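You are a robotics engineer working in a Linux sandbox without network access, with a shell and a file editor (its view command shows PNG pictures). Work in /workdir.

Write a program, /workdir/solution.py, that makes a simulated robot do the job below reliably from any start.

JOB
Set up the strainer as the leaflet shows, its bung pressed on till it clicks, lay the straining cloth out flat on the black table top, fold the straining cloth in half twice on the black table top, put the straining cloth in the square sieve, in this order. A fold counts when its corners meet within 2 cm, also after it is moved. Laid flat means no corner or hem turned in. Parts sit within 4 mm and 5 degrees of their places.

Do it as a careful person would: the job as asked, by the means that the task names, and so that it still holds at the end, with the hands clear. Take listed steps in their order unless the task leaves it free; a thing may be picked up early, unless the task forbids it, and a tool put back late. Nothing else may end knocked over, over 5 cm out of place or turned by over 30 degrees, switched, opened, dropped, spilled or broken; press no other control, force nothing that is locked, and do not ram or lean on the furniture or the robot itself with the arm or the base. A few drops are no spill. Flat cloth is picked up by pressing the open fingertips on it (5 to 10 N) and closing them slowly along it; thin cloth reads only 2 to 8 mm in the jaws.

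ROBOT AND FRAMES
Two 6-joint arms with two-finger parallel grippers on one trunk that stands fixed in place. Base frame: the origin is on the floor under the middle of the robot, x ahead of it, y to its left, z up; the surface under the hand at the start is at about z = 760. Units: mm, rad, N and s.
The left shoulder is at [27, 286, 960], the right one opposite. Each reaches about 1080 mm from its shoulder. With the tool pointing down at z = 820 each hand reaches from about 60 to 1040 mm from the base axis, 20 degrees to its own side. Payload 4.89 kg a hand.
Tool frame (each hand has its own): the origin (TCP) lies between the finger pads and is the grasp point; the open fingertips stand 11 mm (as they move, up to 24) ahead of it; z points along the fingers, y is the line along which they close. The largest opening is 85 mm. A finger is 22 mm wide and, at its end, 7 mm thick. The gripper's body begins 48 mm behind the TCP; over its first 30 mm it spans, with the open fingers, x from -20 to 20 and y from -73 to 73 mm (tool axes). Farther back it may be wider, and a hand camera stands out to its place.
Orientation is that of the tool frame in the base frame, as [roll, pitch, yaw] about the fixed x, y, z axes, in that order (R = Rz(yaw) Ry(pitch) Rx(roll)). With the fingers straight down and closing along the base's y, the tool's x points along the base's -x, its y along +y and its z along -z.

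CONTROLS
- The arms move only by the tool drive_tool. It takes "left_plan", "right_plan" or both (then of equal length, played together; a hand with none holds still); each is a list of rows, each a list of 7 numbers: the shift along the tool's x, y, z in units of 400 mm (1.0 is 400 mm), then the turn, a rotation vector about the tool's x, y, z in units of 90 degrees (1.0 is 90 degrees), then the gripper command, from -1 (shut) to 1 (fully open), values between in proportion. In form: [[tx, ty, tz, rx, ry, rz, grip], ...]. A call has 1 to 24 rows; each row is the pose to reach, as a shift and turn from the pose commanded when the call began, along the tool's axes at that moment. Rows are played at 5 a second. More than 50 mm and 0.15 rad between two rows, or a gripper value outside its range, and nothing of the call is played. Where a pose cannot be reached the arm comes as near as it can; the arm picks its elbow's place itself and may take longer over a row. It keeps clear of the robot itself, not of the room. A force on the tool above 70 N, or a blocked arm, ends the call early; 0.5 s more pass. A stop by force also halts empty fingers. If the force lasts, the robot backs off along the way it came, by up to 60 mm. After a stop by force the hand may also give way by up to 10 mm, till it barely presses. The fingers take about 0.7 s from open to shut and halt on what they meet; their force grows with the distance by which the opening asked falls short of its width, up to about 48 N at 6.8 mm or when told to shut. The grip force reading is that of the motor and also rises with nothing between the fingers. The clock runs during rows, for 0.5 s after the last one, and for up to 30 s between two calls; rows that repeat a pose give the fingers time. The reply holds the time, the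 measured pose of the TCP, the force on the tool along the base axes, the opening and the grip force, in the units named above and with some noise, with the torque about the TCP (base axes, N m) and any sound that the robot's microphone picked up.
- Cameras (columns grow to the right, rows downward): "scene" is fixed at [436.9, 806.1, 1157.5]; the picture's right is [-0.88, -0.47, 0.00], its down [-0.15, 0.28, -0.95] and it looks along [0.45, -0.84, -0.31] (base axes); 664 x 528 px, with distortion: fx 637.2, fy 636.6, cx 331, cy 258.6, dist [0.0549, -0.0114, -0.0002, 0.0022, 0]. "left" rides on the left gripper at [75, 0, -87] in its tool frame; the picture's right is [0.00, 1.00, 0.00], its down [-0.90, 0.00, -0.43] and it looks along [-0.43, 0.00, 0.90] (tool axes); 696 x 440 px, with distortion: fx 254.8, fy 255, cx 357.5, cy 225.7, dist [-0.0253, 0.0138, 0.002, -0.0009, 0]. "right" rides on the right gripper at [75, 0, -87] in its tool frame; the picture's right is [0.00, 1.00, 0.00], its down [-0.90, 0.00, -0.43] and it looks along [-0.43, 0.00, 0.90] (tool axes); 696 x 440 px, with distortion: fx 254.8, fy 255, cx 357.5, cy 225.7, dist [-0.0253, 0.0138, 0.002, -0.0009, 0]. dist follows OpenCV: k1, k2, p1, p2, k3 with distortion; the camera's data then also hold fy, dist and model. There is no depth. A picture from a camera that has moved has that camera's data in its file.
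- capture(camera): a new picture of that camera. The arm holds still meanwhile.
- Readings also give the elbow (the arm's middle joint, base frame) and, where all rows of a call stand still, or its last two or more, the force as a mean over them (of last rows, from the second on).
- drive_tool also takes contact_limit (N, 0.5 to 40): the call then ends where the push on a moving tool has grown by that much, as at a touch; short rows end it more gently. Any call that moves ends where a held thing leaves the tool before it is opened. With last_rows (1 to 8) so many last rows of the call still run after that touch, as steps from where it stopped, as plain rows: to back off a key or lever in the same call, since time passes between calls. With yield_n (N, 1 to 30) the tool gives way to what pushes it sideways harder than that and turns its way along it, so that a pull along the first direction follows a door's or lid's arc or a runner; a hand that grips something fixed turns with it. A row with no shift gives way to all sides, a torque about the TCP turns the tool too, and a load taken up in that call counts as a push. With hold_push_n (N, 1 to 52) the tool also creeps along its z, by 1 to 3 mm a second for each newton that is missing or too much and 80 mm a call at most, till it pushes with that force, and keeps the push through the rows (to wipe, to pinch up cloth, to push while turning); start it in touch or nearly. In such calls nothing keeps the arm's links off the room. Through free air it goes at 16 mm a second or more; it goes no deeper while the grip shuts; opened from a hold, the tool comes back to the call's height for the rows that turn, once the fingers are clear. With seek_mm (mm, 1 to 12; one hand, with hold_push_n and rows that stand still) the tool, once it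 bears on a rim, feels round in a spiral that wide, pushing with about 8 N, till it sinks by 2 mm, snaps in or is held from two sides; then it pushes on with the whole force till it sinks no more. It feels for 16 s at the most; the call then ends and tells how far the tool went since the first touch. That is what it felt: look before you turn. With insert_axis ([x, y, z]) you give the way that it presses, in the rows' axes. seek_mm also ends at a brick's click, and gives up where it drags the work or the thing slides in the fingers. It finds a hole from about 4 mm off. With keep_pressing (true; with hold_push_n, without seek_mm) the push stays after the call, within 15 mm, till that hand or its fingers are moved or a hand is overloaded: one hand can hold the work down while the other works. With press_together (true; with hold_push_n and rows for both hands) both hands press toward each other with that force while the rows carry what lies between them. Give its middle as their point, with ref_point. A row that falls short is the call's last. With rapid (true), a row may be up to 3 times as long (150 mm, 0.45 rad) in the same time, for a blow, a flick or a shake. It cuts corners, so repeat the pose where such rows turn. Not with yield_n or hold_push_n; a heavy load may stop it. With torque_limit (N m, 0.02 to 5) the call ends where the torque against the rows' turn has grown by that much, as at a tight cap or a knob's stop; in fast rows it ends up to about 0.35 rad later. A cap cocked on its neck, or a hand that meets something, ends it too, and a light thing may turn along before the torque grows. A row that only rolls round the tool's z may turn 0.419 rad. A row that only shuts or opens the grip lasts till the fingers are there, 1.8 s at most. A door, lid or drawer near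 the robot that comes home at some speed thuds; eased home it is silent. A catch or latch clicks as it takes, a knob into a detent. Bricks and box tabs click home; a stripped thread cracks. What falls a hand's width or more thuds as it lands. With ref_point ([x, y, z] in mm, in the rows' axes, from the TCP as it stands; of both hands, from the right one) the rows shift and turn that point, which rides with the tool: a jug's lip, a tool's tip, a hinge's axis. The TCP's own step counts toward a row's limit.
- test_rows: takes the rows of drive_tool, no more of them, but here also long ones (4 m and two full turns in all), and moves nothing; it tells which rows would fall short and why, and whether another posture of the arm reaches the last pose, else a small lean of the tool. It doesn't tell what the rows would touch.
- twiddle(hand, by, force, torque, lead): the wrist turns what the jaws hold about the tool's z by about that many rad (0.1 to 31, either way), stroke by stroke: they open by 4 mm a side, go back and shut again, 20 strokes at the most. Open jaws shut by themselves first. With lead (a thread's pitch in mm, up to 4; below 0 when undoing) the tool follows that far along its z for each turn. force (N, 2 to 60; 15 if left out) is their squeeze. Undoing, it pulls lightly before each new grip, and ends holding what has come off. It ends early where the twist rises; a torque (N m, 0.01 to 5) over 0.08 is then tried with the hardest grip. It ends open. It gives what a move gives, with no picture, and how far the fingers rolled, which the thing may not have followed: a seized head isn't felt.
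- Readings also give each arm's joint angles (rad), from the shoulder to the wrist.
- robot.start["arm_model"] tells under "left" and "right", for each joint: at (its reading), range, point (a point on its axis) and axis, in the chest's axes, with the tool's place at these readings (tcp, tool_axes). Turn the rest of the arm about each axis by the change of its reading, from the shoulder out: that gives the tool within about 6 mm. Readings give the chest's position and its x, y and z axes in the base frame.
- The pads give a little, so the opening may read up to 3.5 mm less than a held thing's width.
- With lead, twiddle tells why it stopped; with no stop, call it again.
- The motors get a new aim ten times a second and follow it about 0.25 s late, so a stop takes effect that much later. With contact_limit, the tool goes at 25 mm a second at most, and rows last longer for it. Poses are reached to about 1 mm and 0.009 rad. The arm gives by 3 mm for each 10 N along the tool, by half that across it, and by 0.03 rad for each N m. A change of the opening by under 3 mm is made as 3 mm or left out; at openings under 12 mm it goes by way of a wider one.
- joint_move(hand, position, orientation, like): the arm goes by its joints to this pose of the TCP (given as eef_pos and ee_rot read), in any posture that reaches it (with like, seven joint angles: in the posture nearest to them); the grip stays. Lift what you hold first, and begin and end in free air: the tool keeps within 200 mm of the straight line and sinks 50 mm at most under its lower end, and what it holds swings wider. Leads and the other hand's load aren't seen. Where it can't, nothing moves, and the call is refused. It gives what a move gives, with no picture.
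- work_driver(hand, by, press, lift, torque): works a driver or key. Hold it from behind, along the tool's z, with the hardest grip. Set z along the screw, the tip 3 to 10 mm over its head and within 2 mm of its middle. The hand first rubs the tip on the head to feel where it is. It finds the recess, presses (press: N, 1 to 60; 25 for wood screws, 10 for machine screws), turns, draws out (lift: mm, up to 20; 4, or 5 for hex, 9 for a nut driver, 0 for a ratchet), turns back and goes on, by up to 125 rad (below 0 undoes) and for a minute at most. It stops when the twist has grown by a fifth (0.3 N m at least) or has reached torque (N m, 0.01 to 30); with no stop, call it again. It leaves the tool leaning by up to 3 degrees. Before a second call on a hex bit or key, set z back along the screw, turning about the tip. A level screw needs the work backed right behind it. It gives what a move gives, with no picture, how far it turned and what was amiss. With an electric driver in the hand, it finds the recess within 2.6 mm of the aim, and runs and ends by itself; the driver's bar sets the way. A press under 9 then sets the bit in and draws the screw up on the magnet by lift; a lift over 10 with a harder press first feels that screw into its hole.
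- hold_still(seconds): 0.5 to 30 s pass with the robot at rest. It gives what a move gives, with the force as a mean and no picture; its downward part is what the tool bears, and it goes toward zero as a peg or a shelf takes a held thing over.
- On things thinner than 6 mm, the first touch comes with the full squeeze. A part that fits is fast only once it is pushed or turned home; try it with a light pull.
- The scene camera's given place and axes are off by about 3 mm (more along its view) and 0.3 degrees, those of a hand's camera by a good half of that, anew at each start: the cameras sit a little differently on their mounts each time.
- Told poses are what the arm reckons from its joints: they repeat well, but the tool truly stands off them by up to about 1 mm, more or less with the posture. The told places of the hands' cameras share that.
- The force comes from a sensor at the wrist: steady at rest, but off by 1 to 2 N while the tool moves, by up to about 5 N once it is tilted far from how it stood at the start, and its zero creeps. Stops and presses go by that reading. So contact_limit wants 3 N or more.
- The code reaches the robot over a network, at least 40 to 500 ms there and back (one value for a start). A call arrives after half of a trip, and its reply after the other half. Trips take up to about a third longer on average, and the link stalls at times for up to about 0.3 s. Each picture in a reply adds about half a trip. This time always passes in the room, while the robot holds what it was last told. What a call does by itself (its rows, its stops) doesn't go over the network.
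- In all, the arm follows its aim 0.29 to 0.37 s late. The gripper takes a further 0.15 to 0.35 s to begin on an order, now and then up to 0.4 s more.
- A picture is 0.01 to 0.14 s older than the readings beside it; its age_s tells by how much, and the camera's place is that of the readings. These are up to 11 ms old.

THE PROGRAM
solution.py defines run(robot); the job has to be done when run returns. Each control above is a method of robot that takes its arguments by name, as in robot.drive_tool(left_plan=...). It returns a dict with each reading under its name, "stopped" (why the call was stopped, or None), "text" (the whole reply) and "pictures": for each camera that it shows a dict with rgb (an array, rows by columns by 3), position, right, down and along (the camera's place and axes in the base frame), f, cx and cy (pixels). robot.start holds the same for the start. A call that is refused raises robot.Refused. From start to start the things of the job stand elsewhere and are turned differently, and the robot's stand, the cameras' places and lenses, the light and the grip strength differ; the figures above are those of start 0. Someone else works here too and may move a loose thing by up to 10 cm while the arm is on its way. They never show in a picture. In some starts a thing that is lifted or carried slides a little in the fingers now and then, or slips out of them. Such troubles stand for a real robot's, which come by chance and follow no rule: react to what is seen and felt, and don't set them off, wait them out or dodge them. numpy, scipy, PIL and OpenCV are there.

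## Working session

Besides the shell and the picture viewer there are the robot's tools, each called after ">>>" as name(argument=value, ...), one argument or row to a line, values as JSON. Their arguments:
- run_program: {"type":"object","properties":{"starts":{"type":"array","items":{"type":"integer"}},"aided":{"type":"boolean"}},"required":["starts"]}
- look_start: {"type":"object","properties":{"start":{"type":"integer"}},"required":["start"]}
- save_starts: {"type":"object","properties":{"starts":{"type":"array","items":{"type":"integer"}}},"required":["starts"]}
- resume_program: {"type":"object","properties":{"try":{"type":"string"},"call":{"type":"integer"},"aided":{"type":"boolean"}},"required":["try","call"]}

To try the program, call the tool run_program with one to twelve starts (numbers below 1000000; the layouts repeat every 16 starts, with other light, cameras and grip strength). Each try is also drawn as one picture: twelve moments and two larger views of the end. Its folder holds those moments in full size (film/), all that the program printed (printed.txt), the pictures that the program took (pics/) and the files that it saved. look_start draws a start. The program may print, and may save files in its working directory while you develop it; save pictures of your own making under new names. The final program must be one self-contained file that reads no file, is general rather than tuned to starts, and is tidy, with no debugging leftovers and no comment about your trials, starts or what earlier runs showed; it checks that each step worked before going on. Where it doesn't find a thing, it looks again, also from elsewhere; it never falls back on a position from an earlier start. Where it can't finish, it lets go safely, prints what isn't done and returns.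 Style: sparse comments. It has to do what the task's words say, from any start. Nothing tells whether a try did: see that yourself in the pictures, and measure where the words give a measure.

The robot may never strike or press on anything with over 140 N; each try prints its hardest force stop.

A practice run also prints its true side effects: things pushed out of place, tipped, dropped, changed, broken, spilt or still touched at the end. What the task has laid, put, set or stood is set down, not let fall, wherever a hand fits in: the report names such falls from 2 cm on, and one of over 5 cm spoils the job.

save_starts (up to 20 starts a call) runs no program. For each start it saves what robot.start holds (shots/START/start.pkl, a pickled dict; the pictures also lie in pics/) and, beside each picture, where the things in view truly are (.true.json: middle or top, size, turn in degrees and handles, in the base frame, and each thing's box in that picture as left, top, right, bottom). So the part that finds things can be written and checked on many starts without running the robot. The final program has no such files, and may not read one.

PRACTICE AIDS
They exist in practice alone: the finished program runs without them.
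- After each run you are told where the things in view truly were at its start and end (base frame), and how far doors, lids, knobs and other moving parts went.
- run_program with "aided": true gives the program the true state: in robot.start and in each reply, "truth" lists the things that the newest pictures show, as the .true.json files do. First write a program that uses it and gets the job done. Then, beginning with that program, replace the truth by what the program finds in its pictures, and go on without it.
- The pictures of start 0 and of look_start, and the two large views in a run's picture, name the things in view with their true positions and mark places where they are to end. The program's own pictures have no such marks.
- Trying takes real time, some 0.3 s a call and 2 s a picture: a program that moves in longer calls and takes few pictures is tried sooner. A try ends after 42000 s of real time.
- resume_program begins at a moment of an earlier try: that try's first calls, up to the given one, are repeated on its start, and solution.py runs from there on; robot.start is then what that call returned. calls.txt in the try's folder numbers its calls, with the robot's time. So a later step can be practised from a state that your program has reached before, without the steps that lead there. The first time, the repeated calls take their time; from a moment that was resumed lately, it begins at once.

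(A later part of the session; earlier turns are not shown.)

```bash
cd /workdir && cat dev/a_head.py dev/e_arms.py dev/z_dev.py
```

```text
"""Sets up the strainer, then spreads the straining cloth, folds it twice and puts it in the sieve."""
import itertools
from contextlib import suppress
from dataclasses import dataclass

import cv2
import numpy as np
from scipy import ndimage
from scipy.optimize import least_squares
from scipy.spatial.transform import Rotation

TABLE, TABLE_DEPTH = 760.0, 800.0
HANDS = ("left", "right")
OTHER = {"left": "right", "right": "left"}
UP = np.array([0.0, 0.0, 1.0])
ARM_GAP, BODY_CLEAR = 30.0, 272.0
CAMERA_AT = np.array([75.0, 0.0, -87.0])
CAMERA_AXES = np.array([[0.0, 1.0, 0.0], [-0.9026, 0.0, -0.4305], [-0.4305, 0.0, 0.9026]])

PAN_SIDE, PAN_HEIGHT = 221.0, 60.0
NOTCHES, NOTCH_WIDTH, NOTCH_FLOOR = (-70.0, 0.0, 70.0), 13.4, 38.0
NIPPLE_TOP = 19.0
BAR_LENGTH, BAR_WIDTH, BAR_HEIGHT, HEAD_LENGTH, HEAD_WIDTH = 241.0, 11.0, 10.5, 8.0, 20.0
SIEVE_SIDE, SIEVE_HEIGHT, SIEVE_WALL, SIEVE_BITE = 208.0, 36.0, 4.0, 20.0
CLOTH_SIDE, CLOTH_HEAP, CLOTH_ROUNDS = 312.0, 75.0, 60
PLEAT, TWO_LAYERS, FOUR_LAYERS = 1.05, 2.3, 2.7
STRAINER = ("sieve", "pan", "walls", "heads")
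BUNG_SIZE, BUNG_SEAT = 24.0, 18.5
BOARD_HEIGHT, RAIL_HEIGHT = 8.0, 16.0
BAR_ON_RAILS = TABLE + RAIL_HEIGHT + BAR_HEIGHT / 2


class GiveUp(Exception):
    """The job can't go on."""


class Mishap(Exception):
    """A step went wrong; it may be tried again after a new look."""


class PanMoved(Mishap):
    pass


class Slipped(Mishap):
    pass


# ---------------------------------------------------------------- geometry

def wrap(a, period=2 * np.pi):
    return (a + period / 2) % period - period / 2


def unit(v):
    return np.asarray(v, float) / max(np.linalg.norm(v), 1e-9)


def norm(v):
    return float(np.linalg.norm(v))


def bearing(v):
    return float(np.arctan2(v[1], v[0]))


def toward(a):
    return np.array([np.cos(a), np.sin(a), 0.0])


def at(xy, z):
    return np.array([xy[0], xy[1], z], float)


def turn(rotvec):
    return Rotation.from_rotvec(rotvec).as_matrix()


def down(heading=0.0, lean=0.0, roll=0.0):
    """Fingers down with the camera behind them as seen along the heading.

    lean points the fingers along the heading, roll points them to its left."""
    return turn(UP * heading) @ turn([roll, 0, 0]) @ turn([0, -lean, 0]) @ np.diag([-1.0, 1.0, -1.0])


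def heading_of(R):
    return bearing(R[:, 1]) - np.pi / 2


def tip_length(opening):
    return float(np.interp(opening, [0, 20, 40, 60, 85], [24.2, 24.2, 22.7, 19.0, 11.0]))


def square(centre, yaw, side, other=None):
    half = np.array([[1, 1], [-1, 1], [-1, -1], [1, -1]]) * [side / 2, (other or side) / 2]
    return np.asarray(centre, float)[:2] + half @ turn(UP * yaw)[:2, :2].T


def box_corners(x, y, z):
    return np.array([[a, b, c] for a in x for b in y for c in z], float)


# ---------------------------------------------------------------- the arms

def gripper_points(opening):
    """Points on the skin of the gripper and its camera, in the tool's frame."""
    w, tip = opening / 2, tip_length(opening)
    layers = [(tip, 11, w, w + 7), (tip - 22, 12, w, w + 14), (tip - 44, 16, w, w + 26), (tip - 62, 20, 0, max(w + 31, 52))]
    points = [[x, s * y, z] for z, half, inner, outer in layers for s in (-1, 1)
              for x in (-half, 0, half) for y in np.linspace(inner, outer, 3)]
    ring = np.array([toward(a) for a in np.arange(12) * np.pi / 6])
    camera = box_corners((50, 75, 98), (-24, 0, 24), (-72, -115))
    return np.vstack([points, ring * 44 - UP * 75, ring * 46 - UP * 140, ring * 62 - UP * 200, camera])


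class Arms:
    def __init__(self, robot, table):
        self.robot, self.table = robot, table
        self.now = robot.start
        self.asked = {h: 85.0 if self.width(h) > 83 else self.width(h) for h in HANDS}
        self.mount = {h: np.zeros(6) for h in HANDS}
        self.load = {h: np.zeros((0, 3)) for h in HANDS}
        self.sounds = ""
        chest = np.array(robot.start["chest position"], float)
        self.base = {h: chest + robot.start["arm_model"][h]["point"][0] for h in HANDS}

    def pos(self, hand):
        return np.array(self.now[hand + "_eef_pos"], float)

    def rot(self, hand):
        return Rotation.from_euler("xyz", self.now[hand + "_ee_rot"]).as_matrix()

    def width(self, hand):
        return self.now[hand + "_gripper_width"]

    def holds(self, hand):
        squeezes = self.asked[hand] == 0 or self.now[hand + "_grasp_force"] > 8
        return squeezes and self.width(hand) > self.asked[hand] + 0.4

    def tip(self, hand):
        return self.pos(hand) + self.rot(hand)[:, 2] * tip_length(self.width(hand))

    def force(self, hand):
        return np.array(self.now[hand + "_ft_force"], float)

    def torque(self, hand):
        return np.array(self.now[hand + "_wrist_torque"], float)

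    def look(self, camera):
        pic = self.robot.capture(camera=camera)["pictures"][camera]
        return View(pic, self.width(camera), self.mount[camera]) if camera in HANDS else View(pic)

    def rest(self, seconds=0.5):
        self.now = self.robot.hold_still(seconds=seconds)

    def azimuth(self, hand, p, R):
        """The direction of the arm's plane."""
        wrist = p - 242 * R[:, 2] - self.base[hand]
        aside = np.arcsin(min(133 / max(norm(wrist[:2]), 1), 1))
        return bearing(wrist) + (aside if hand == "left" else -aside)

    def slack(self, hand, p, R):
        """How many mm, roughly, the pose lies within the arm's reach; below 0 if outside."""
        wrist = p - 242 * R[:, 2] - self.base[hand]
        azimuth = self.azimuth(hand, p, R)
        out, across = toward(azimuth), toward(azimuth + np.pi / 2)
        elbow_side = wrist - 100 * unit(np.cross(R[:, 2], across))
        span = np.hypot(elbow_side @ out, elbow_side[2])
        twist = abs(wrap(heading_of(R) - azimuth))
        return min(803 - span, span - 200, norm(wrist[:2]) - BODY_CLEAR, 400 * (2.9 - twist))

    def balls(self, hand, p, R):
        """The hand, wrist and forearm as balls: x, y, z and radius."""
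        azimuth = self.azimuth(hand, p, R)
        out, across = toward(azimuth), toward(azimuth + np.pi / 2)
        wrist = p - 242 * R[:, 2]
        link = wrist - 104 * unit(np.cross(R[:, 2], across))
        cuff = link + across * (135 if hand == "left" else -135)
        reach = cuff - self.base[hand]
        rise = np.arctan2(reach[2], reach @ out) + np.arccos(min((norm(reach) ** 2 + 26961) / (850 * norm(reach)), 1))
        elbow = self.base[hand] + 425 * (out * np.cos(rise) + UP * np.sin(rise))
        camera = p + R @ CAMERA_AT
        parts = [(p + R @ [0, 22, 0], p + R @ [0, -22, 0], 14), (p + R @ [0, 48, -55], p + R @ [0, -48, -55], 26),
                 (camera, camera, 24), (p - 95 * R[:, 2], wrist - 20 * R[:, 2], 43),
                 (wrist, link, 45), (link, cuff, 45), (cuff, elbow, 46)]
        return np.vstack([np.linspace(np.r_[a, r], np.r_[b, r], int(norm(b - a) / 25) + 2) for a, b, r in parts])

    def gap(self, poses):
        """The least distance between the arms; a hand without a pose stays where it is."""
        a, b = (self.balls(h, *poses.get(h, (self.pos(h), self.rot(h)))[:2]) for h in HANDS)
        return float((np.linalg.norm(a[:, None, :3] - b[:, :3], axis=2) - a[:, None, 3] - b[:, 3]).min())

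    def least_gap(self, paths):
        return min(self.gap(dict(zip(paths, poses))) for poses in zip(*paths.values()))

    def clearance(self, p, R, points, heights):
        world = p + points @ R.T
        return float((world[:, 2] - self.table.grid.value(heights, world, TABLE)).min())

    def plans(self, paths):
        plans = {}
        for hand, path in paths.items():
            p0, R0, rotvec, rows = self.pos(hand), self.rot(hand), np.zeros(3), []
            for p, R, opening in path:
                short = Rotation.from_matrix(R0.T @ R).as_rotvec()
                rotvec = min((short, short - 2 * np.pi * unit(short)), key=lambda v, last=rotvec: norm(v - last))
                rows.append(np.r_[R0.T @ (p - p0) / 400, rotvec / (np.pi / 2), np.clip(opening / 42.5 - 1, -1, 1)].tolist())
            plans[hand + "_plan"] = rows
        return plans

    def reaches(self, ways):
        """Whether the hands can go through these waypoints together."""
        paths = self.rows(ways, 40.0, 0.16)
        if self.least_gap(paths) < min(ARM_GAP - 6, self.gap({}) - 1):
            return False
        count = max(len(path) for path in paths.values())
        picks = np.unique(np.linspace(0, count - 1, 24).round().astype(int))
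        try:
            reply = self.robot.test_rows(**self.plans({h: [path[k] for k in picks] for h, path in paths.items()}))
        except self.robot.Refused:
            return False
        return "fall short" not in reply["text"]

    def play(self, paths, **options):
        """Runs lists of (position, rotation, opening). True if a touch ended them."""
        count = max(len(path) for path in paths.values())
        for first in range(0, count, 24):
            part = {hand: [path[min(k, len(path) - 1)] for k in range(first, min(first + 24, count))]
                    for hand, path in paths.items()}
            plans = self.plans(part)
            self.asked.update({hand: rows[-1][2] for hand, rows in part.items()})
            try:
                self.now = self.robot.drive_tool(**plans, **options)
            except self.robot.Refused as refusal:
                self.rest()
                raise Mishap(f"a move was refused: {refusal}")
            self.sounds += " ".join(line for line in self.now["text"].splitlines() if line.startswith("heard"))
            why = self.now["stopped"]
            if why and ("as much as was asked" in why or "seek_mm" in options):
                return True
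            if why:
                raise (Slipped if "left the tool" in why else Mishap)(why)
            for hand, path in paths.items():
                goal = path[min(first + 24, len(path)) - 1][0]
                short = any(key.startswith(hand + " hand out of reach") for key in self.now)
                if short and norm(self.pos(hand) - goal) > (10 if first + 24 >= count else 25):
                    raise Mishap(f"the {hand} hand can't get there")
        return False

    def rows(self, ways, step, angle=0.13):
        """Even rows through each hand's waypoints (position, rotation, opening); None keeps a value."""
        paths = {hand: [] for hand in ways}
        last = {hand: (self.pos(hand), self.rot(hand), self.asked[hand]) for hand in ways}
        for stage in zip(*ways.values()):
            legs, count = {}, 1
            for hand, way in zip(ways, stage):
                p0, R0, _ = last[hand]
                way = (*way, None, None)[:3]
                p, R, opening = (old if new is None else new for old, new in zip(last[hand], way))
                p = np.asarray(p, float)
                a0, a1 = self.azimuth(hand, p0, R0), self.azimuth(hand, p, R)
                swing = wrap(heading_of(R) - a1) - wrap(heading_of(R0) - a0) + wrap(a1 - a0)
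                tilt = Rotation.from_matrix(R0.T @ turn(-UP * swing) @ R).as_rotvec()
                legs[hand], last[hand] = (p0, R0, p, swing, tilt, opening), (p, R, opening)
                count = max(count, norm(p - p0) / step, np.hypot(swing, norm(tilt)) / angle)
            count = int(np.ceil(count))
            for hand, (p0, R0, p, swing, tilt, opening) in legs.items():
                paths[hand] += [(p0 + (p - p0) * f, turn(UP * swing * f) @ R0 @ turn(tilt * f), opening)
                                for f in np.arange(1, count + 1) / count]
        return paths

    def move_all(self, ways, step=44.0, **options):
        return self.play(self.rows(ways, step), **options)

    def move(self, hand, p=None, R=None, opening=None, step=44.0, **options):
        return self.move_all({hand: [(p, R, opening)]}, step, **options)

    def settle(self, hand, p, R):
        for _ in range(3):
            if norm(self.pos(hand) - p) < 0.45 and Rotation.from_matrix(R.T @ self.rot(hand)).magnitude() < 0.0025:
                return
            self.move(hand, p, R)

    def jaws(self, hand, opening):
        self.play({hand: [(self.pos(hand), self.rot(hand), opening)] * 3})

    def route(self, hand, p, R, opening=None, margin=18.0):
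        """Waypoints up, across at the least height that clears everything, and down."""
        p0, R0 = self.pos(hand), self.rot(hand)
        opening = self.asked[hand] if opening is None else opening
        points = np.vstack([gripper_points(max(opening, self.width(hand))), self.load[hand]])
        heights = self.table.heights(margin=12)
        level = self.rows({hand: [(at(p, p0[2]), R)]}, 20.0)[hand]
        z = p0[2] + margin - min(self.clearance(q, Q, points, heights) for q, Q, _ in level + [(p0, R0, 0)])
        if z <= min(p0[2], p[2]):
            return [(p0, R0), (p, R, opening), (p,)]
        return [(at(p0, max(z, p0[2])), R0), (at(p, max(z, p[2])), R, opening), (p,)]

    def travel(self, hand, p, R, opening=None, step=44.0):
        self.give_way(OTHER[hand], p)
        self.move_all({hand: self.route(hand, p, R, opening)}, step)
        if norm(self.pos(hand) - p) > 4:
            self.move(hand, p, R, step=step)
        if norm(self.pos(hand) - p) > 8:
            raise Mishap(f"the {hand} hand doesn't get to its place")

    def home(self, hand):
        return at(self.base[hand] + [380, 40 if hand == "left" else -40, 0], TABLE + 270), down()

    def park(self, hand):
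        if norm(self.pos(hand) - self.home(hand)[0]) > 20:
            self.move_all({hand: self.route(hand, *self.home(hand), margin=40)})

    def part(self):
        """Steps the hands away from each other while the arms are close."""
        heights = self.table.heights(("cloth",), 12)
        steps = [40 * unit(step) for step in itertools.product((-1, 0, 1), (-1, 0, 1), (0, 1)) if any(step)]
        for _ in range(8):
            if self.gap({}) > 2 * ARM_GAP:
                return
            poses = [(hand, self.pos(hand) + step, self.rot(hand)) for hand in HANDS for step in steps]
            free = [(hand, p, R) for hand, p, R in poses
                    if self.slack(hand, p, R) > 0 and self.clearance(p, R, gripper_points(self.width(hand)), heights) > 0]
            with suppress(Mishap, ValueError):
                self.move(*max(free, key=lambda pose: self.gap({pose[0]: pose[1:]})), step=15.0)

    def give_way(self, hand, p):
        """Parks an idle hand that is near where the other one is going."""
        side = 1 if hand == "left" else -1
        inner = min(side * self.pos(hand)[1], side * self.base[hand][1])
        if not self.holds(hand) and inner - max(side * p[1], side * self.pos(OTHER[hand])[1]) < 330:
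            self.park(hand)

    def eye_pose(self, hand, target, heading, height, ahead, lean=0.0):
        """A pose with the camera so far over and behind the target, or as near to that as is safe."""
        heights, points = self.table.heights(margin=12), gripper_points(85)
        inward = unit(at(self.base[hand] - target, 0))
        for back in np.arange(0, 260, 15.0):
            R = down(heading, lean)
            p = target + UP * height - toward(heading) * ahead + inward * back - R @ CAMERA_AT
            if self.slack(hand, p, R) > 0 and self.clearance(p, R, points, heights) > 25:
                return p, R
        return None

    def inspect(self, hand, target, heading, height, ahead, opening=85.0):
        for change in (0, 0.5, -0.5, 1.0, -1.0, np.pi):
            pose = self.eye_pose(hand, np.asarray(target, float)[:3], heading + change, height, ahead)
            if pose is not None:
                self.travel(hand, *pose, opening)
                return self.look(hand)
        raise Mishap(f"the {hand} hand can't look there")



import pickle, builtins, traceback, time, os, re
np.set_printoptions(precision=2, suppress=True, linewidth=200, legacy="1.25")
_S = {"t": 0.0, "n": 0, "meta": [], "calls": 0}
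_m = re.search(r"start(\d+)", os.getcwd())
START = int(_m.group(1)) if _m else -1

def print(*a, **k):
    with open("log.txt", "a") as f:
        builtins.print(f"[{_S['calls']} {_S['t']:.0f}s p{_S['n']}]", *a, file=f)
    with open("clock.txt", "a") as f:
        builtins.print(_S['calls'], _S['t'], time.time(), str(a[0])[:20], file=f)

log = print

class Spy:
    def __init__(self, robot):
        self._r, self.start, self.Refused = robot, robot.start, robot.Refused
        self.truth = robot.start.get("truth")
        if "arm_model" not in self.start or "left_eef_pos" not in self.start:
            self.start = dict(self.hold_still(seconds=0.5))
            self.start["arm_model"] = {"left": {"point": [[60, 420, 0]]}, "right": {"point": [[60, -420, 0]]}}
    def __getattr__(self, name):
        f = getattr(self._r, name)
        def call(**k):
            r = f(**k)
            _S["calls"] += 1
            _S["t"] = r.get("time", _S["t"])
            if name == "capture":
                self.truth = r.get("truth"); self.pic = r["pictures"][k["camera"]]
            extra = [l for l in r["text"].split("\n") if not l.startswith(("left_", "right_", "chest", "time", "taken", "stops so far")) and "as much as was" not in l and "joints allow" not in l and "every row" not in l]
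            if len(extra) == 1 and extra[0].startswith("stops so far") and "|" not in extra[0]: extra = []
            if extra: print("   >>", " | ".join(extra)[:130 if name == "test_rows" else 300])
            return r
        return call

_look = Arms.look
def _look2(self, camera):
    v = _look(self, camera)
    _S["n"] += 1
    pic = {k: x for k, x in self.robot.pic.items() if k != "rgb"}
    _S["meta"].append(dict(pic=pic, cam=camera, opening=self.width(camera) if camera in HANDS else None, mount=self.mount.get(camera),
                           truth=self.robot.truth, call=_S["calls"], tag=_S.pop("tag", None), now={k: x for k, x in self.now.items() if k not in ("pictures", "text", "truth", "arm_model")}))
    pickle.dump(_S["meta"], open("meta.pkl", "wb"))
    v.truth = self.robot.truth
    for t in v.truth or []:
        if t["name"] == "straining cloth" and _S.get("cloth"):
            K = np.array(t["own_corners"])
            print("   truth", K.astype(int).tolist(), t["top_z"], t["lies_open"], np.linalg.norm(K - np.roll(K, -1, 0), axis=1).astype(int))
    return v
Arms.look = _look2

def peek(job, tag=None):
    _S["tag"] = tag
    v = job.arms.look("scene")
    t = [t for t in v.truth or [] if t["name"] == "straining cloth"]
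    return np.array(t[0]["own_corners"]) if t else None

def tip_log(job, tag):
    arms = job.arms
    if not job.arms.robot.start.get("truth") and not job.arms.robot.truth: return
    _S["cloth"] = False; K = peek(job); _S["cloth"] = True
    if K is None: return
    if tag.startswith("ease"):
        _S["ref"] = {h: (arms.tip(h), unit(at(arms.tip(h) - arms.tip(OTHER[h]), 0)), int(np.argmin(np.linalg.norm(K - arms.tip(h), axis=1)))) for h in HANDS}
    log("TIPS", tag, [(h[0], [round((K[k] - p) @ o), round((K[k] - p) @ job.crease), round(K[k][2] - TABLE)], round((arms.tip(h) - p) @ o), round(arms.tip(h)[2] - TABLE), round(job.spots[h].opening)) for h, (p, o, k) in _S["ref"].items()])

def corner_views(job):
    arms = job.arms
    K = peek(job)
    if K is None or max(norm(a - b) for a in K for b in K) > 70: return
    q = at(K.mean(0), TABLE); side = np.cross(UP, job.crease); side = side * np.sign(side @ (q - job.cloth))
    hand = "left" if side[1] > 0 else "right"
    d = -unit(side + job.crease * -0.5)
    R = down(bearing(d), 0.75)
    p = on_tips(q + UP * 45 - d * 15, R, 85)
    if arms.slack(hand, p, R) > 0 and arms.clearance(p, R, gripper_points(85), job.table.heights(("cloth", "board"), 15)) > 0:
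        arms.travel(hand, p, R, 85.0); _S["tag"] = "oblique"; arms.look(hand)
        arms.move(hand, p + UP * 100, down(bearing(d)))

_recover = Bench.recover
def _recover2(self):
    _S["mishaps"] = _S.get("mishaps", 0) + 1
    if _S["mishaps"] > _S.get("cap", 12): raise RuntimeError("dev cap")
    _recover(self)
Bench.recover = _recover2

_do_cloth = Job.do_cloth
def _do_cloth2(job):
    _S["cloth"] = True; _S["mishaps"] = 0; print("ASSEMBLED")
    pickle.dump(dict(table=job.table.__dict__ | {"grid": None}, pan=job.pan, sieve=job.sieve, mount=job.arms.mount), open("state.pkl", "wb"))
    _do_cloth(job); print("FINISHED", peek(job))
Job.do_cloth = _do_cloth2
main = run

def run(robot):
    try:
        main(Spy(robot))
    except BaseException:
        print(traceback.format_exc())
        builtins.print(traceback.format_exc().splitlines()[-1])
```

```bash
cd /workdir && cat dev/g_outline.py dev/t.py dev/m18.py dev/m9.py dev/v1.py dev/x.py dev/st.py; cat dev/hp dev/pics dev/lg2; ls runs | tail -30
```

```text
# ---------------------------------------------------------------- the cloth in pictures

def fit_line(points):
    """A point on the line through points, and its direction from the first to the last."""
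    middle = points.mean(0)
    d = np.linalg.svd(points - middle, full_matrices=False)[2][0]
    return middle, d * np.sign(d @ (points[-1] - points[0]))


def cross(a, b):
    return a[..., 0] * b[..., 1] - a[..., 1] * b[..., 0]


def crossing(a, b):
    return a[0] + a[1] * cross(b[0] - a[0], b[1]) / (cross(a[1], b[1]) or 1e-9)


class Corner:
    """A point of the outline where it turns sharply, and how much it looks like one of the cloth's own corners."""

    def __init__(self, outline, index):
        self.index = index
        runs = [outline.stretch(index, index + s * 160) for s in (1, -1)]
        lines = [fit_line(run[3:20]) for run in runs]
        self.tip, self.blunt = outline.points[index], norm(crossing(*lines) - outline.points[index])
        if self.blunt < 12:
            self.tip = (self.tip + crossing(*lines)) / 2
        self.angle = np.degrees(np.arccos(np.clip(lines[0][1] @ lines[1][1], -1, 1)))
        self.hems = [at(d, 0) for _, d in lines]
        self.inward = unit(sum(self.hems))
        self.straight = []
        for run, (middle, d) in zip(runs, lines):
            off = np.abs(cross(run - middle, d)) - 0.08 * np.linalg.norm(run - self.tip, axis=1)
            self.straight.append(outline.SPACING * (3 + np.argmax(np.r_[off[3:] > 1.5, True])))
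        inside = self.tip + np.array([a * lines[0][1] + b * lines[1][1]
                                      for a in range(6, 50, 3) for b in range(6, 56 - a, 3)])
        inside = np.c_[inside, np.full(len(inside), TABLE + 2)]
        levels = [np.log(v.sample(v.grey, inside) + 10) for v in outline.views if v.sees(inside).all()]
        self.rough = np.mean([level.std() for level in levels]) if levels else 0.1
        self.quality = np.exp(-0.5 * ((self.angle - 90) / 16) ** 2 - max(self.blunt - 3, 0) / 8 - self.rough / 0.15)
        self.quality *= np.clip(min(self.straight) / 70, 0.4, 1)


class Outline:
    """The cloth's outline on a level, as evenly spaced points, anticlockwise."""

    SPACING = 2.0

    def __init__(self, views, grid, blob, unknown):
        self.views = views
        contour = max(cv2.findContours(blob.astype(np.uint8), cv2.RETR_EXTERNAL, cv2.CHAIN_APPROX_NONE)[0], key=len)
        points = ndimage.gaussian_filter1d(grid.place(contour[:, 0, ::-1]), 1.0, axis=0, mode="wrap")
        self.area = cross(points, np.roll(points, -1, 0)).sum() / 2
        points, self.area = points[::int(np.sign(self.area))], abs(self.area)
        way = np.r_[0, np.cumsum(np.linalg.norm(np.diff(points, axis=0), axis=1))]
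        self.points = np.stack([np.interp(np.arange(0, way[-1], self.SPACING), way, c) for c in points.T], 1)
        self.cut = grid.value(morph(unknown, cv2.MORPH_DILATE, 3), self.points, True)
        self.middle = (self.points.min(0) + self.points.max(0)) / 2

    @classmethod
    def find(cls, views, zones, masks, near, z=TABLE + 2):
        grid = Grid(near[:2] - 450, near[:2] + 450, 1.25)
        plane = grid.plane(z)
        seen = np.array([v.sample((zone & (v.clear > 0)).astype(np.uint8) * 255, plane) > 250 for v, zone in zip(views, zones)])
        hit = np.array([v.sample(mask.astype(np.uint8) * 255, plane) > 127 for v, mask in zip(views, masks)])
        found = blobs(morph((hit | ~seen).all(0) & seen.any(0), cv2.MORPH_OPEN, 1), 4000 / grid.step ** 2)
        return cls(views, grid, found[0], ~seen.any(0)) if found else None

    def stretch(self, first, last):
        return self.points[np.arange(first, last, 1 if last > first else -1) % len(self.points)]

    def corners(self):
        ahead, behind = (np.roll(self.points, s * 12, 0) - self.points for s in (-1, 1))
        inner = np.arctan2(cross(ahead, behind), (ahead * behind).sum(1)) % (2 * np.pi)
        sharpest = (inner == ndimage.minimum_filter1d(inner, 21, mode="wrap")) & (inner < np.radians(145))
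        return [Corner(self, i) for i in np.flatnonzero(sharpest & ~ndimage.maximum_filter1d(self.cut, 15, mode="wrap"))]

    def hem(self, corner, sense):
        """The outline from a corner on, for as long as it runs without a kink."""
        run = self.stretch(corner.index, corner.index + sense * 165)
        heading = np.unwrap(np.arctan2(*(run[8:] - run[:-8]).T[::-1]))
        kink = np.abs(heading[8:] - heading[:-8]) > 0.5
        kink |= np.abs(heading[8:] - heading[4]) > 0.8
        kink[:6] = False
        return run[:10 + np.argmax(np.r_[kink, True])]

    def to_bulge(self, corner, rng):
        """The outline from a corner to a place that stands well out to one side of it."""
        offsets = self.points - corner.tip
        score = np.abs(cross(offsets, unit(offsets.mean(0)))) + 25 * np.sign(cross(offsets, offsets.mean(0))) * rng.normal()
        score -= np.maximum(np.abs(np.linalg.norm(offsets, axis=1) - rng.uniform(170, 250)) - 30, 0)
        count = int(wrap(np.argmax(score) - corner.index, len(self.points)))
        return self.stretch(corner.index, corner.index + np.sign(count) * max(abs(count) + 13, 40))

    def steps(self, a, b):
        return int(wrap(b.index - a.index, len(self.points)))

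    def between(self, a, b):
        """The outline's length between two corners, the shorter way round, and how far it strays from straight."""
        run = self.stretch(a.index, a.index + self.steps(a, b))
        return len(run) * self.SPACING, np.abs(cross(run - a.tip, unit(b.tip - a.tip))).max()

    def quad(self):
        """The four corners of the best quadrilateral, how far the outline misses each, and its worst stray."""
        box = cv2.boxPoints(cv2.minAreaRect(self.points.astype(np.float32)))
        box = box[np.argsort([bearing(c - box.mean(0)) for c in box])]
        ends = [int(np.argmax(self.points @ (unit(c - box[k - 1]) + unit(c - box[(k + 1) % 4])))) for k, c in enumerate(box)]
        sides = [self.stretch(a, a + max((b - a) % len(self.points), 12)) for a, b in zip(ends, np.roll(ends, -1))]
        lines = [[fit_line(part) for part in (side[4:][:len(side) // 3 + 2], side[:-4][-len(side) // 3 - 2:])] for side in sides]
        corners = np.array([crossing(lines[k - 1][1], lines[k][0]) for k in range(4)])
        blunt = np.array([np.linalg.norm(self.points - c, axis=1).min() for c in corners])
        stray = max(np.abs(cross(side - corners[k], unit(corners[(k + 1) % 4] - corners[k]))).max() for k, side in enumerate(sides))
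        return corners, blunt, stray


def side_lengths(corners):
    return np.linalg.norm(np.roll(corners, -1, 0) - corners, axis=1)
import sys,glob,json,pickle,time
sys.path.insert(0,'/workdir/dev')
for _f in sorted(glob.glob('/workdir/dev/[a-y]_*.py')): exec(compile(open(_f).read(),_f,'exec'))
from mont import mont
_S={}
np.set_printoptions(precision=2,suppress=True,linewidth=200)
def load(f,mount=None,opening=85):
    d=pickle.load(open(f,'rb'))
    pic,r=d[0],d[1]
    if len(d)>2:
        opening=d[2]
        if mount is None: mount=d[3]
    v=View(pic,None if pic['rgb'].shape[0]==528 else opening,mount);v.reply=r
    return v
def things(r,name): return [t for t in r['truth'] if t['name']==name and 'centre' in t]
def bgr(v): return v.rgb[...,::-1].copy()
def dots(im,px,col=(0,0,255),r=1):
    for p in np.atleast_2d(px):
        if np.isfinite(p).all(): cv2.circle(im,(int(p[0]*16),int(p[1]*16)),r*16,col,-1,cv2.LINE_AA,4)
    return im
class Run:
    def __init__(s,d):
        s.d=d if '/' in d else glob.glob(f'/workdir/runs/{d}')[0]
        s.meta=pickle.load(open(s.d+'/meta.pkl','rb'));s.files=sorted(glob.glob(s.d+'/pics/*.png'),key=lambda f:int(f.split('/')[-1].split('_')[0]))[-len(s.meta):]
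    def __len__(s): return len(s.meta)
    def __getitem__(s,n):
        n=n-1 if n>0 else n
        m=s.meta[n];pic=dict(m['pic']);pic['rgb']=cv2.imread(s.files[n])[...,::-1]
        v=View(pic,m['opening'],m['mount']);v.meta=m;v.truth=m['truth'];return v
    def show(s,ns,out='/workdir/tmp/a.png',cols=3,scale=.7):
        ims=[]
        for n in ns:
            im=cv2.imread(s.files[n-1 if n>0 else n]);cv2.putText(im,f'p{n}',(5,22),0,.8,(0,255,255),2);ims.append(im)
        mont(ims,out,cols,scale)
def topview(v,c,half=230,step=1.6,z=762):
    g=Grid((c[0]-half,c[1]-half),(c[0]+half,c[1]+half),step)
    im=np.ascontiguousarray(v.sample(v.rgb,g.plane(z))[::-1,::-1,::-1])
    to=lambda xy:(np.array(g.shape)-1-g.cell(xy))[...,::-1]
    return im,to
def sheet(pattern,tags,out='/workdir/tmp/a.png',cols=6,half=230,step=1.8,centre=None):
    ims=[]
    runs=sorted(glob.glob('/workdir/runs/'+pattern),key=lambda d:(d.split('/')[-1][:3],int(d.split('start')[-1])))
    for tag in tags:
        for d in runs:
            r=Run(d)
            for n,m in enumerate(r.meta):
                if m.get('tag')==tag:
                    v=r[n+1];t=[t for t in (v.truth or []) if t['name']=='straining cloth']
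                    if m['cam']=='scene':
                        c=v.project(np.array(t[0]['centre'])).astype(int);s=int(half/step)
                        im=cv2.getRectSubPix(bgr(v),(2*s,2*s),(float(c[0]),float(c[1])))
                    else:
                        im,to=topview(v,t[0]['centre'] if t else centre,half,step)
                        for i,k in enumerate(t[0]['own_corners'] if t else []):
                            p=to(v.on_plane(v.project(np.array(k)),762));dots(im,p,(0,0,255),2);cv2.putText(im,str(i),(int(p[0])+3,int(p[1])-3),0,.45,(255,0,0),1)
                    cv2.putText(im,f"{d.split('start')[-1]} {tag} p{n+1}",(3,14),0,.45,(0,255,255),1);ims.append(im)
    mont(ims,out,cols,1)
def table_of(r):
    views=[r[n] for n in range(1,5)]
    b=Bench.__new__(Bench);b.table=Table();t=b.table
    pan=search_pan(views);t.find_top(views);t.find_board(views);t.find_leaflet(views);b.set_pan(pan);t.trim_top()
    return t
def cloth_truth(v):
    t=[t for t in (v.truth or []) if t['name']=='straining cloth']
    return t[0] if t else None
def story(d,out='/workdir/tmp/a.png',cols=6,step=2.2,first=1,half=250,ret=False):
    r=Run(d);ims=[];last=None
    for n,m in enumerate(r.meta):
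        if n+1<first or not m.get('tag'): continue
        v=r[n+1];t=cloth_truth(v)
        if t is None: continue
        im,to=topview(v,t['centre'],half,step)
        for i,k in enumerate(t['own_corners']):
            p=to(v.on_plane(v.project(np.array(k)),762));dots(im,p,(0,0,255),2);cv2.putText(im,str(i),(int(p[0])+3,int(p[1])-3),0,.45,(255,0,0),1)
        cv2.putText(im,f"{d.split('start')[-1]} {m['tag']} p{n+1} {t['lies_open']}",(3,14),0,.45,(0,255,255),1);ims.append(im)
    if ret: return ims
    mont(ims,out,cols,1)
def stories(run,starts,cols=9,step=2.6,half=220,out='/workdir/tmp/a.png'):
    ims=[]
    for s in starts:
        r=Run(f'{run}_start{s}');a=[];last=None
        for n,m in enumerate(r.meta):
            if m.get('tag') not in ('see','sieve'): continue
            v=r[n+1];t=cloth_truth(v)
            if t is None: continue
            K=np.array(t['own_corners'])
            if last is not None and np.abs(K-last).max()<4: continue
            last=K
            im,to=topview(v,t['centre'],half,step)
            for i,k in enumerate(K):
                p=to(v.on_plane(v.project(k),762));dots(im,p,(0,0,255),2);cv2.putText(im,str(i),(int(p[0])+3,int(p[1])-3),0,.4,(255,0,0),1)
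            cv2.putText(im,f"{s} p{n+2} {t['lies_open']}",(3,12),0,.4,(0,255,255),1);a.append(im)
        if a: ims+=a+[np.zeros_like(a[0])]*((-len(a))%cols)
    mont(ims,out,cols,1)
import os
def fake_job(d):
    """A Job with the table of a run, and a robot that only records."""
    r=Run(d);st=pickle.load(open(r.d+'/state.pkl','rb')) if os.path.exists(r.d+'/state.pkl') else None
    class Rb:
        class Refused(Exception): pass
        start=dict(r.meta[-1]['now'],arm_model={"left": {"point": [[60, 420, 0]]}, "right": {"point": [[60, -420, 0]]}})
        def test_rows(s,**k): return {'text':''}
    job=Job(Rb())
    if st:
        job.table.__dict__.update(st['table']|{'grid':job.table.grid});job.pan,job.sieve=st['pan'],st['sieve'];job.table.edge=job.table.grid.xy[job.table.top][:,0].min()-4
    return r,job
def flats(runs,lo=0.9,hi=2):
    for d in runs:
        r,job=fake_job(d)
        if job.sieve is None: continue
        for n,m in enumerate(r.meta):
            if m.get('tag')=='see' and m['cam']=='left' and n+1<len(r):
                t=cloth_truth(r[n+1])
                if t and lo<t['lies_open']<hi:
                    job.cloth=at(t['centre'],TABLE);o=job.outline_in([r[n+1],r[n+2]])
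                    if o: yield d,n+1,r,job,o,t
def crops(d,ns=None,size=240,out='/workdir/tmp/a.png',cols=4,px=340):
    r=Run(d);ims=[]
    for n in ns or range(1,len(r)+1):
        v=r[n];t=cloth_truth(v)
        if t is None: continue
        c=v.project(np.array(t['centre']))
        im=cv2.resize(cv2.getRectSubPix(bgr(v),(size,size),(float(c[0]),float(c[1]))),(px,px),interpolation=cv2.INTER_CUBIC);cv2.putText(im,f"p{n} {v.meta.get('tag')}",(3,14),0,.5,(0,255,255),1);ims.append(im)
    mont(ims,out,cols,1)
def tipcrops(d,ns,size=130,px=260,cols=5,out='/workdir/tmp/a.png'):
    r=Run(d);ims=[]
    for n in ns:
        v=r[n];t=cloth_truth(v);K=np.array(t['own_corners']);c=v.project(K.mean(0))
        im=cv2.resize(cv2.getRectSubPix(bgr(v),(size,size),(float(c[0]),float(c[1]))),(px,px),interpolation=cv2.INTER_CUBIC)
        for i,k in enumerate(K):
            p=(v.project(k)-c)*px/size+px/2;dots(im,p,(0,0,255),2);cv2.putText(im,str(i),(int(p[0])+3,int(p[1])-3),0,.4,(255,0,0),1)
        cv2.putText(im,f"p{n} {v.meta.get('tag')}",(3,14),0,.5,(0,255,255),1);ims.append(im)
    mont(ims,out,cols,1)
log=print
LAYOUTS={0:'086_start80',1:'086_start81',2:'086_start82',3:'086_start83',4:'079_start68',5:'086_start85',6:'079_start70',7:'071_start55',8:'079_start72',9:'079_start73',11:'079_start75',12:'084_start44',14:'059_start46',15:'086_start95'}
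def peek(*a): return None
tip_log=corner_views=peek
def kin_job(d):
    """A Job whose arms just go where they are told; job.worst keeps the least slack, gap and clearance."""
    r,job=fake_job(d);arms=job.arms;job.worst={};job.span=270
    job.table.things.pop('cloth',None)
    if hasattr(job,'mark_heads'): job.mark_heads()
    def put(h,p,R,w):
        arms.now=dict(arms.now);arms.now[h+'_eef_pos']=list(p);arms.now[h+'_ee_rot']=list(Rotation.from_matrix(R).as_euler('xyz'))
        arms.now[h+'_gripper_width']=max(w,4.0);arms.asked[h]=w;arms.now[h+'_grasp_force']=40
    def note(k,v):
        import inspect
        fn=[f.function for f in inspect.stack() if f.function in ('reach_for','hang_pair','lay','fold','scoop','carry_in','smooth','unpinch','press','withdraw','draw_out','see_cloth','touch')]
        key=(k,fn[0] if fn else '?');job.worst[key]=min(job.worst.get(key,1e9),v)
    def play(paths,**o):
        H=job.table.heights(('cloth','board'));H[H<=TABLE]-=50;n=max(map(len,paths.values()));w=dict(slack=1e9,gap=1e9,clear=1e9);hit=False
        for k in range(n):
            for h,path in paths.items():
                p,R,op=path[min(k,len(path)-1)];put(h,p,R,op)
                w['slack']=min(w['slack'],arms.slack(h,p,R));w['clear']=min(w['clear'],arms.clearance(p,R,gripper_points(op),H))
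            w['gap']=min(w['gap'],arms.gap({}))
            if o.get('contact_limit')==3.5 and norm(arms.tip('left')-arms.tip('right'))>job.span: hit=True;break
            if o.get('contact_limit')==4 and min(arms.clearance(arms.pos(h),arms.rot(h),gripper_points(arms.asked[h]),H*0+TABLE) for h in paths)<0: hit=True;break
        for k,v in w.items(): note(k,v)
        return hit
    arms.play=play;arms.rest=lambda *a:None
    for h in HANDS: put(h,*arms.home(h),85.0)
    return job
def bad(job):
    out={k:round(v) for k,v in job.worst.items() if v<{'slack':0,'gap':22,'clear':0}[k[0]]};job.worst.clear();return out

def close(job, q, hand="left"):
    job.arms.park(OTHER[hand]); _S["tag"] = "close"
    job.arms.inspect(hand, at(q, TABLE), 0.0, 170, 70)

def look(job):
    o = job.see_cloth(); c, b, s = o.quad()
    log("quad", c.round().tolist(), side_lengths(c).round(), b.round(), round(s, 1), round(o.area / CLOTH_SIDE ** 2, 3), o.cut.mean())
    return o, c, b

def main(robot):
    job = resumed(robot)
    job.table.things.pop("cloth", None); job.cloth = np.array([520.0, 60.0, TABLE])
    EXP(job)

CLOTH_ROUNDS = 5
FOLDS = 0
def main(robot):
    job = resumed(robot)
    job.table.things.pop("cloth", None); job.cloth = np.array([520.0, 60.0, TABLE]); _S["cap"] = 1
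    job.folds, job.crease = FOLDS, np.array([-1.0, 0, 0])
    job.do_cloth(); print("DONE")
FOLDS = 1; CLOTH_ROUNDS = 3
def _no(job, outline): raise RuntimeError('would spread')
Job.spread = _no

RUN = int(re.search(r"(\d+)_start", os.getcwd()).group(1))
FRAME = {}
def state(job, tag, cams=()):
    K = peek(job, str(tag)); a = job.arms
    o, d = FRAME["a"], FRAME["d"]
    Q = np.c_[(K - o) @ d, (K - o) @ np.cross(UP, d), K[:, 2] - TABLE]
    log("RESULT", tag, [(round(a.width(h), 1), round(a.force(h)[2], 1), round(a.tip(h)[2] - TABLE, 1)) for h in HANDS], Q.round().astype(int).tolist(), "gap", int(max(norm(p - q) for p in K for q in K)))
    for h in cams:
        _S["tag"] = f"{tag} {h}"; a.look(h)

def look(job):
    o = job.see_cloth(); c, b, s = o.quad()
    log("quad", c.round().tolist(), side_lengths(c).round(), b.round(), round(s, 1), round(o.area / CLOTH_SIDE ** 2, 3), o.cut.mean())
    return o, c, b

ENDS = {85: ([422.0, 61.0], [582.5, 63.0]), 83: ([421.5, 59.5], [581.5, 62.0]), 80: ([422.0, 62.5], [581.0, 59.5]), 95: ([402.5, 153.5], [541.0, 79.0])}
def ends():
    a, b = (at(q, TABLE) for q in ENDS[START])
    FRAME.update(a=a, d=unit(b - a))
    return a, b, unit(b - a)

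def place(job, specs):
    """specs: hand -> (place, direction of the camera side, lean toward the camera side, opening)"""
    arms, poses = job.arms, {}
    for h, (q, e, lean, w) in specs.items():
        R = down(bearing(-e), lean)
        poses[h] = on_tips(q, R, w), R
        job.spots[h] = Spot(q, e, w, -e); job.stills[h] = np.zeros(3)
    log("gap", arms.gap(poses), [arms.slack(h, *poses[h]) for h in poses])
    return poses

def go(job, poses):
    job.arms.move_all({h: job.arms.route(h, p + UP * 60, R, job.spots[h].opening) for h, (p, R) in poses.items()})



def side_view(job, q, d, tag):
    """Looks along d at q from low down."""
    arms = job.arms; hand = "left" if d[1] < 0 else "right"
    R = down(bearing(d), 0.9)
    arms.travel(hand, on_tips(at(q, TABLE + 42) + d * 25, R, 85), R, 85.0); _S["tag"] = tag; arms.look(hand)


def EXP(job):
    arms = job.arms; FRAME.update(a=np.array([420.0, 60, TABLE]), d=np.array([1.0, 0, 0]))
    p, q = np.array([418.0, -10, TABLE]), np.array([431.0, 143, TABLE])
    along = unit(p - q); inward = np.cross(UP, along)
    arms.asked["left"] = 0; job.folds = 2
    state(job, "held")
    job.carry_in(inward)
    state(job, "released", ["left"])
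    o = job.outline_in_sieve()
    log("in sieve", side_lengths(o.quad()[0]).round(), o.area / (CLOTH_SIDE / 2) ** 2, o.cut.mean(), o.quad()[1:], job.is_folded(o), job.sieve)
    state(job, "end")
import sys,base64,zlib,os
exec(open('/workdir/dev/t.py').read())
d='/workdir/runs/'+sys.argv[1]
if os.path.exists(d+'/state.pkl'): st=pickle.load(open(d+'/state.pkl','rb'))
else:
    r=Run(d);t=table_of(r);b=Bench.__new__(Bench);b.table=t
    tr={x['name']:x for m in r.meta for x in (m['truth'] or []) if 'centre' in x}
    yaw=lambda x:np.radians([v for k,v in x.items() if 'turn' in k or 'yaw' in k][0])
    pan=np.r_[tr['straining pan']['centre'][:2],yaw(tr['straining pan'])];b.set_pan(pan)
    b.note_loose_things([r[n] for n in range(1,5)])
    sv=np.r_[tr['square sieve']['centre'][:2],844.5,pan[2],0,0]
    st=dict(table=t.__dict__|{'grid':None},pan=pan,sieve=sv,mount={m['cam']:m['mount'] for m in r.meta})
st['table']['leaflet']=st['table']['leaflet'].round()
open('/workdir/dev/stdata.py','w').write('''
def resumed(robot):
    import zlib, base64
    st = pickle.loads(zlib.decompress(base64.b64decode(%r)))
    job = Job(robot)
    job.table.__dict__.update(st["table"] | {"grid": job.table.grid})
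    job.table.edge = job.table.grid.xy[job.table.top][:, 0].min() - 4
    job.pan, job.sieve, job.arms.mount = st["pan"], st["sieve"], st["mount"]
    job.table.mark("sieve", square(job.sieve, job.sieve[3], SIEVE_SIDE), job.sieve[2] - TABLE + 2)
    pickle.dump(st, open("state.pkl", "wb"))
    _S["cloth"] = True
    return job
''' % base64.b64encode(zlib.compress(pickle.dumps(st))))
#!/bin/bash
# hp [size] [cols]: log and hand-camera close-ups of the last run
cd /workdir; d=$(ls runs | tail -1); echo $d; grep -v truth runs/$d/log.txt | cut -c1-220; dev/py <<F
r=Run('$d');ims=[];size=${1:-240};px=360
for n in range(1,len(r)+1):
    v=r[n]
    if v.meta['cam']=='scene':
        if '${3:-}' and v.meta.get('tag') in '${3:-}'.split(','):
            t=cloth_truth(v);c=v.project(np.array(t['centre']));sz=240
        else: continue
    else:
        h=v.meta['cam'];c=v.project(np.array(v.meta['now'][h+'_eef_pos'])+v.tool[:,2]*15);sz=size
    im=cv2.resize(cv2.getRectSubPix(bgr(v),(sz,sz),(float(c[0]),float(c[1]))),(px,px),interpolation=cv2.INTER_CUBIC)
    if v.meta['cam']!='scene':
        lo,hi=np.percentile(im,[25,99.5]);im=np.clip((im-lo*.6)/(hi-lo*.6)*255,0,255).astype(np.uint8)
    cv2.putText(im,f"p{n} {v.meta.get('tag')}",(3,14),0,.5,(0,255,255),1);ims.append(im)
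mont(ims,'/workdir/tmp/a.png',${2:-4},1)
F
#!/bin/bash
# pics [first] [size] [cols]: log and pictures of the last run (scene cropped round the cloth)
cd /workdir; d=$(ls runs | tail -1); echo $d; grep -v truth runs/$d/log.txt | cut -c1-220; dev/py <<F
r=Run('$d');ims=[];size=${2:-260};px=380
for n in range(${1:-3},len(r)+1):
    v=r[n];t=cloth_truth(v)
    c=v.project(np.array(t['centre'])) if t else np.array([350.,220]);sz=size if v.meta['cam']=='scene' else 400
    if v.meta['cam']!='scene': c=np.array([np.clip(c[0],200,496),220.])
    im=cv2.resize(cv2.getRectSubPix(bgr(v),(sz,sz),(float(c[0]),float(c[1]))),(px,px),interpolation=cv2.INTER_CUBIC)
    for i,q in enumerate(np.array(t['own_corners']) if t else []):
        p=(v.project(q)-c)*px/sz+px/2;dots(im,p,(0,0,255),2)
    cv2.putText(im,f"p{n} {v.meta.get('tag')}",(3,14),0,.5,(0,255,255),1);ims.append(im)
mont(ims,'/workdir/tmp/a.png',${3:-4},1)
F
#!/usr/bin/env python3
# lg2 run starts... : one line per cloth round
import sys,re,glob
run=sys.argv[1]
for s in sys.argv[2:]:
    L=open(f'/workdir/runs/{run}_start{s}/log.txt').read().split('\n');print('==',s);out='';tr='';on=False
    for l in L:
        if 'ASSEMBLED' in l: on=True
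        if not on: continue
        m=re.match(r'\[(\d+) (\d+)s p(\d+)\] (.*)',l)
        if not m:
            if 'Error' in l: out+=' !'+l[:80]
            continue
        c,t,p,x=m.groups();x=x.strip()
        nums=lambda z:[float(v) for v in re.findall(r'-?\d+\.?\d*(?:e-?\d+)?',z)]
        if x.startswith('truth'):
            n=nums(x);tr=' '.join(f'{int(n[3*i])},{int(n[3*i+1])}'+('^' if n[3*i+2]>772 else '') for i in range(4))+f' o{n[13]}'
            K=[n[3*i:3*i+3] for i in range(4)];import math;g=max(math.dist(a,b) for a in K for b in K)
            if g<60: tr+=f' GAP{g:.0f}'
        elif x.startswith('quad'):
            print(out);n=nums(x);out=f'{c} p{p} {tr} a{n[17]:.2f}'+(' cut' if n[18]>0 else '')
            if n[17]>.85 or n[16]<12: out+=' S'+'/'.join(str(int(v)) for v in n[8:12])+f' b{max(n[12:16]):.0f} s{n[16]:.0f}'
            tr=''
        elif x.startswith('ACT'): out+=' |'+re.sub(r' \d$','',x[4:]) if 'fold' not in x else ' |'+x[4:]
        elif x.startswith('plan') and 'smooth' not in out:
            h=re.findall(r"'(\w)\w+', array\(\[ *(-?\d+)\., *(-?\d+)\.\]",x);k=re.match(r'plan \[(\d*)',x).group(1)
            out+=(f' #{k}' if k!='0' else '')+' '+' '.join(f'{a}{b},{c}' for a,b,c in h)
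        elif x.startswith(('pinched','deeper')): out+=' w'+'/'.join(f'{v:.1f}' for v in nums(x)[:2])
        elif x.startswith('box'): out+=' B'+'/'.join(f'{v:.0f}' for v in nums(x))
        elif x.startswith('TIPS ease'): out+=' e'+x[9]
        elif x.startswith('span'): out+=f' sp{nums(x)[0]:.0f}'
        elif x.startswith('lay'):
            n=nums(x);out+=f' {"away" if n[2]>0 else "tow"}@{int(n[0])},{int(n[1])}'+(f'x{n[4]}/{n[5]}/{n[6]}' if (n[4],n[5])!=(1,0) else '')
        elif x.startswith(('TIPS','box','sieve [','gentle','corners','>>','ASSEM','plan','Trace','if _S')): pass
        else: out+=' !'+x.replace('the cloth: ','')[:int(90)]
    print(out)
079_start73
079_start75
079_start79
080_start44
081_start44
082_start44
083_start44
084_start44
085_start44
086_start80
086_start81
086_start82
086_start83
086_start85
086_start95
087_start80
088_start83
089_start85
090_start85
091_start85
092_start85
093_start85
094_start85
095_start85
096_start105
096_start106
096_start108
096_start109
096_start97
096_start98
```

```bash
cd /workdir && cat tmp/f4.py; G=096 dev/py < tmp/f4.py; nproc; free -g; python3 -c "import mujoco" 
```

```text
import os
ims=[]
for d in sorted(glob.glob('/workdir/runs/'+os.environ.get('G','096')+'_*')):
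    r=Run(d)
    for n,m in enumerate(r.meta,1):
        if m.get('tag')!='arch': continue
        Ks=lambda n:np.array(cloth_truth(r[n])['own_corners'])
        K0=Ks(n-1);pairs=[(0,1),(2,3)] if norm(K0[0]-K0[1])<60 else [(1,2),(3,0)]
        order=[i for p in sorted(pairs,key=lambda p:K0[p[0],1]) for i in p]
        mid=K0.mean(0);ey=unit(at(K0[order[2:]].mean(0)-K0[order[:2]].mean(0),0));ex=np.cross(ey,UP)
        loc=lambda K:np.c_[(K-mid)@ex,(K-mid)@ey][order].round().astype(int)
        e=next(k for k in range(n+2,len(r)) if r.meta[k-1].get('tag')=='see')
        K=Ks(e);h=Ks(n+2)
        print(d[-3:],n,'flat',loc(K0).tolist(),'arch',(loc(Ks(n))-loc(K0)).tolist(),'clamp',(loc(Ks(n+1))-loc(Ks(n))).tolist())
        print('      hang',(h-h.mean(0))[order].round().astype(int).tolist(),'end',(K-K.mean(0))[order].round().astype(int).tolist(),int(max(norm(a-b) for a in K for b in K)))
        for k in (n,n+1,n+2):
            v=r[k];t=cloth_truth(v);c=v.project(np.array(t['centre']));sz=200
            im=cv2.resize(cv2.getRectSubPix(bgr(v),(sz,sz),(float(c[0]),float(c[1]))),(250,250),interpolation=cv2.INTER_CUBIC);cv2.putText(im,f"{d[-3:]} p{k} {v.meta.get('tag')}",(3,14),0,.5,(0,255,255),1);ims.append(im)
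        v=r[e];t=cloth_truth(v);im,to=topview(v,t['centre'],125,1.0)
        for q in K: dots(im,to(v.on_plane(v.project(q),762)),(0,0,255),2)
        ims.append(cv2.resize(im,(250,250)))
mont(ims,'/workdir/tmp/a.png',8,1)
105 103 flat [[-4, -151], [4, -161], [0, 154], [0, 157]] arch [[2, 29], [1, 30], [9, -29], [10, -29]] clamp [[2, 6], [4, 8], [2, -2], [1, -3]]
      hang [[19, -18, 6], [3, 8, -3], [-7, 6, -3], [-15, 2, -1]] end [[-4, -4, 14], [4, 5, -2], [4, -3, -4], [-4, 2, -7]] 21
105 132 flat [[-2, -155], [2, -157], [-2, 157], [2, 156]] arch [[10, 31], [10, 31], [4, -29], [4, -29]] clamp [[4, 8], [4, 8], [0, -1], [0, -1]]
      hang [[-13, 0, 4], [1, -1, -3], [2, 6, -3], [9, -5, 1]] end [[-8, 0, -1], [0, 0, -1], [5, 2, -1], [2, -4, 4]] 13
106 88 flat [[-1, -154], [1, -160], [-1, 156], [1, 159]] arch [[11, 29], [12, 30], [9, -28], [10, -29]] clamp [[3, 5], [3, 6], [6, -8], [14, -25]]
      hang [[-9, 6, 2], [1, 1, -7], [6, 4, -8], [3, -12, 12]] end [[-5, 2, 0], [5, 2, 0], [10, 7, 0], [-10, -10, 0]] 26
108 109 flat [[0, -157], [0, -158], [0, 155], [0, 160]] arch [[3, 28], [4, 31], [-4, -30], [-4, -26]] clamp [[0, 3], [1, 3], [1, -3], [-1, 1]]
      hang [[-14, 7, -7], [-12, -13, 14], [14, -2, 7], [14, 7, -15]] end [[12, 14, -1], [-22, -17, 2], [-6, -3, 0], [16, 7, -1]] 46
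108 169 flat [[1, -160], [-1, -157], [0, 160], [0, 157]] arch [[5, 31], [5, 31], [11, -30], [8, -28]] clamp [[0, 0], [0, 0], [4, -8], [5, -8]]
      hang [[-11, 20, -25], [-13, 0, 4], [14, -12, 9], [11, -8, 12]] end [[24, 22, -3], [-7, 0, -3], [-8, -13, 3], [-9, -8, 2]] 47
109 78 flat [[0, -158], [0, -157], [0, 155], [0, 159]] arch [[12, 32], [13, 35], [8, -29], [8, -29]] clamp [[0, 4], [0, 2], [7, -18], [8, -17]]
      hang [[-6, 2, 2], [-20, -2, 4], [16, -2, 0], [10, 2, -4]] end [[-2, 0, 0], [-7, -2, -7], [3, 2, 5], [6, 0, 2]] 16
109 121 flat [[-1, -158], [1, -156], [2, 156], [-2, 157]] arch [[8, 29], [8, 30], [9, -30], [10, -30]] clamp [[8, 10], [6, 10], [0, -2], [-3, 4]]
      hang [[14, 4, -2], [17, 10, 8], [-18, 4, 8], [-14, -18, -14]] end [[1, 7, 0], [-7, 9, 5], [-14, 11, -3], [21, -27, -1]] 51
t97 91 flat [[0, -158], [0, -159], [-1, 158], [1, 158]] arch [[10, 32], [9, 32], [10, -30], [8, -29]] clamp [[3, 3], [2, 5], [15, -27], [10, -11]]
      hang [[-11, 4, -6], [-15, 10, -3], [9, -12, 13], [16, -2, -3]] end [[10, 4, -2], [-2, 4, -2], [-14, -9, 0], [8, 2, 4]] 27
t98 90 flat [[1, -153], [-1, -160], [1, 151], [-1, 162]] arch [[2, 26], [7, 30], [8, -30], [8, -30]] clamp [[5, 4], [7, 7], [-1, -1], [-1, 0]]
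      hang [[14, -2, 7], [18, 13, 11], [-14, -3, 12], [-18, -7, -31]] end [[-5, 1, 4], [-9, 14, 6], [-16, -4, -5], [29, -11, -4]] 46
2
               total        used        free      shared  buff/cache   available
Mem:               3           0           3           0           0           3
Swap:              0           0           0
```

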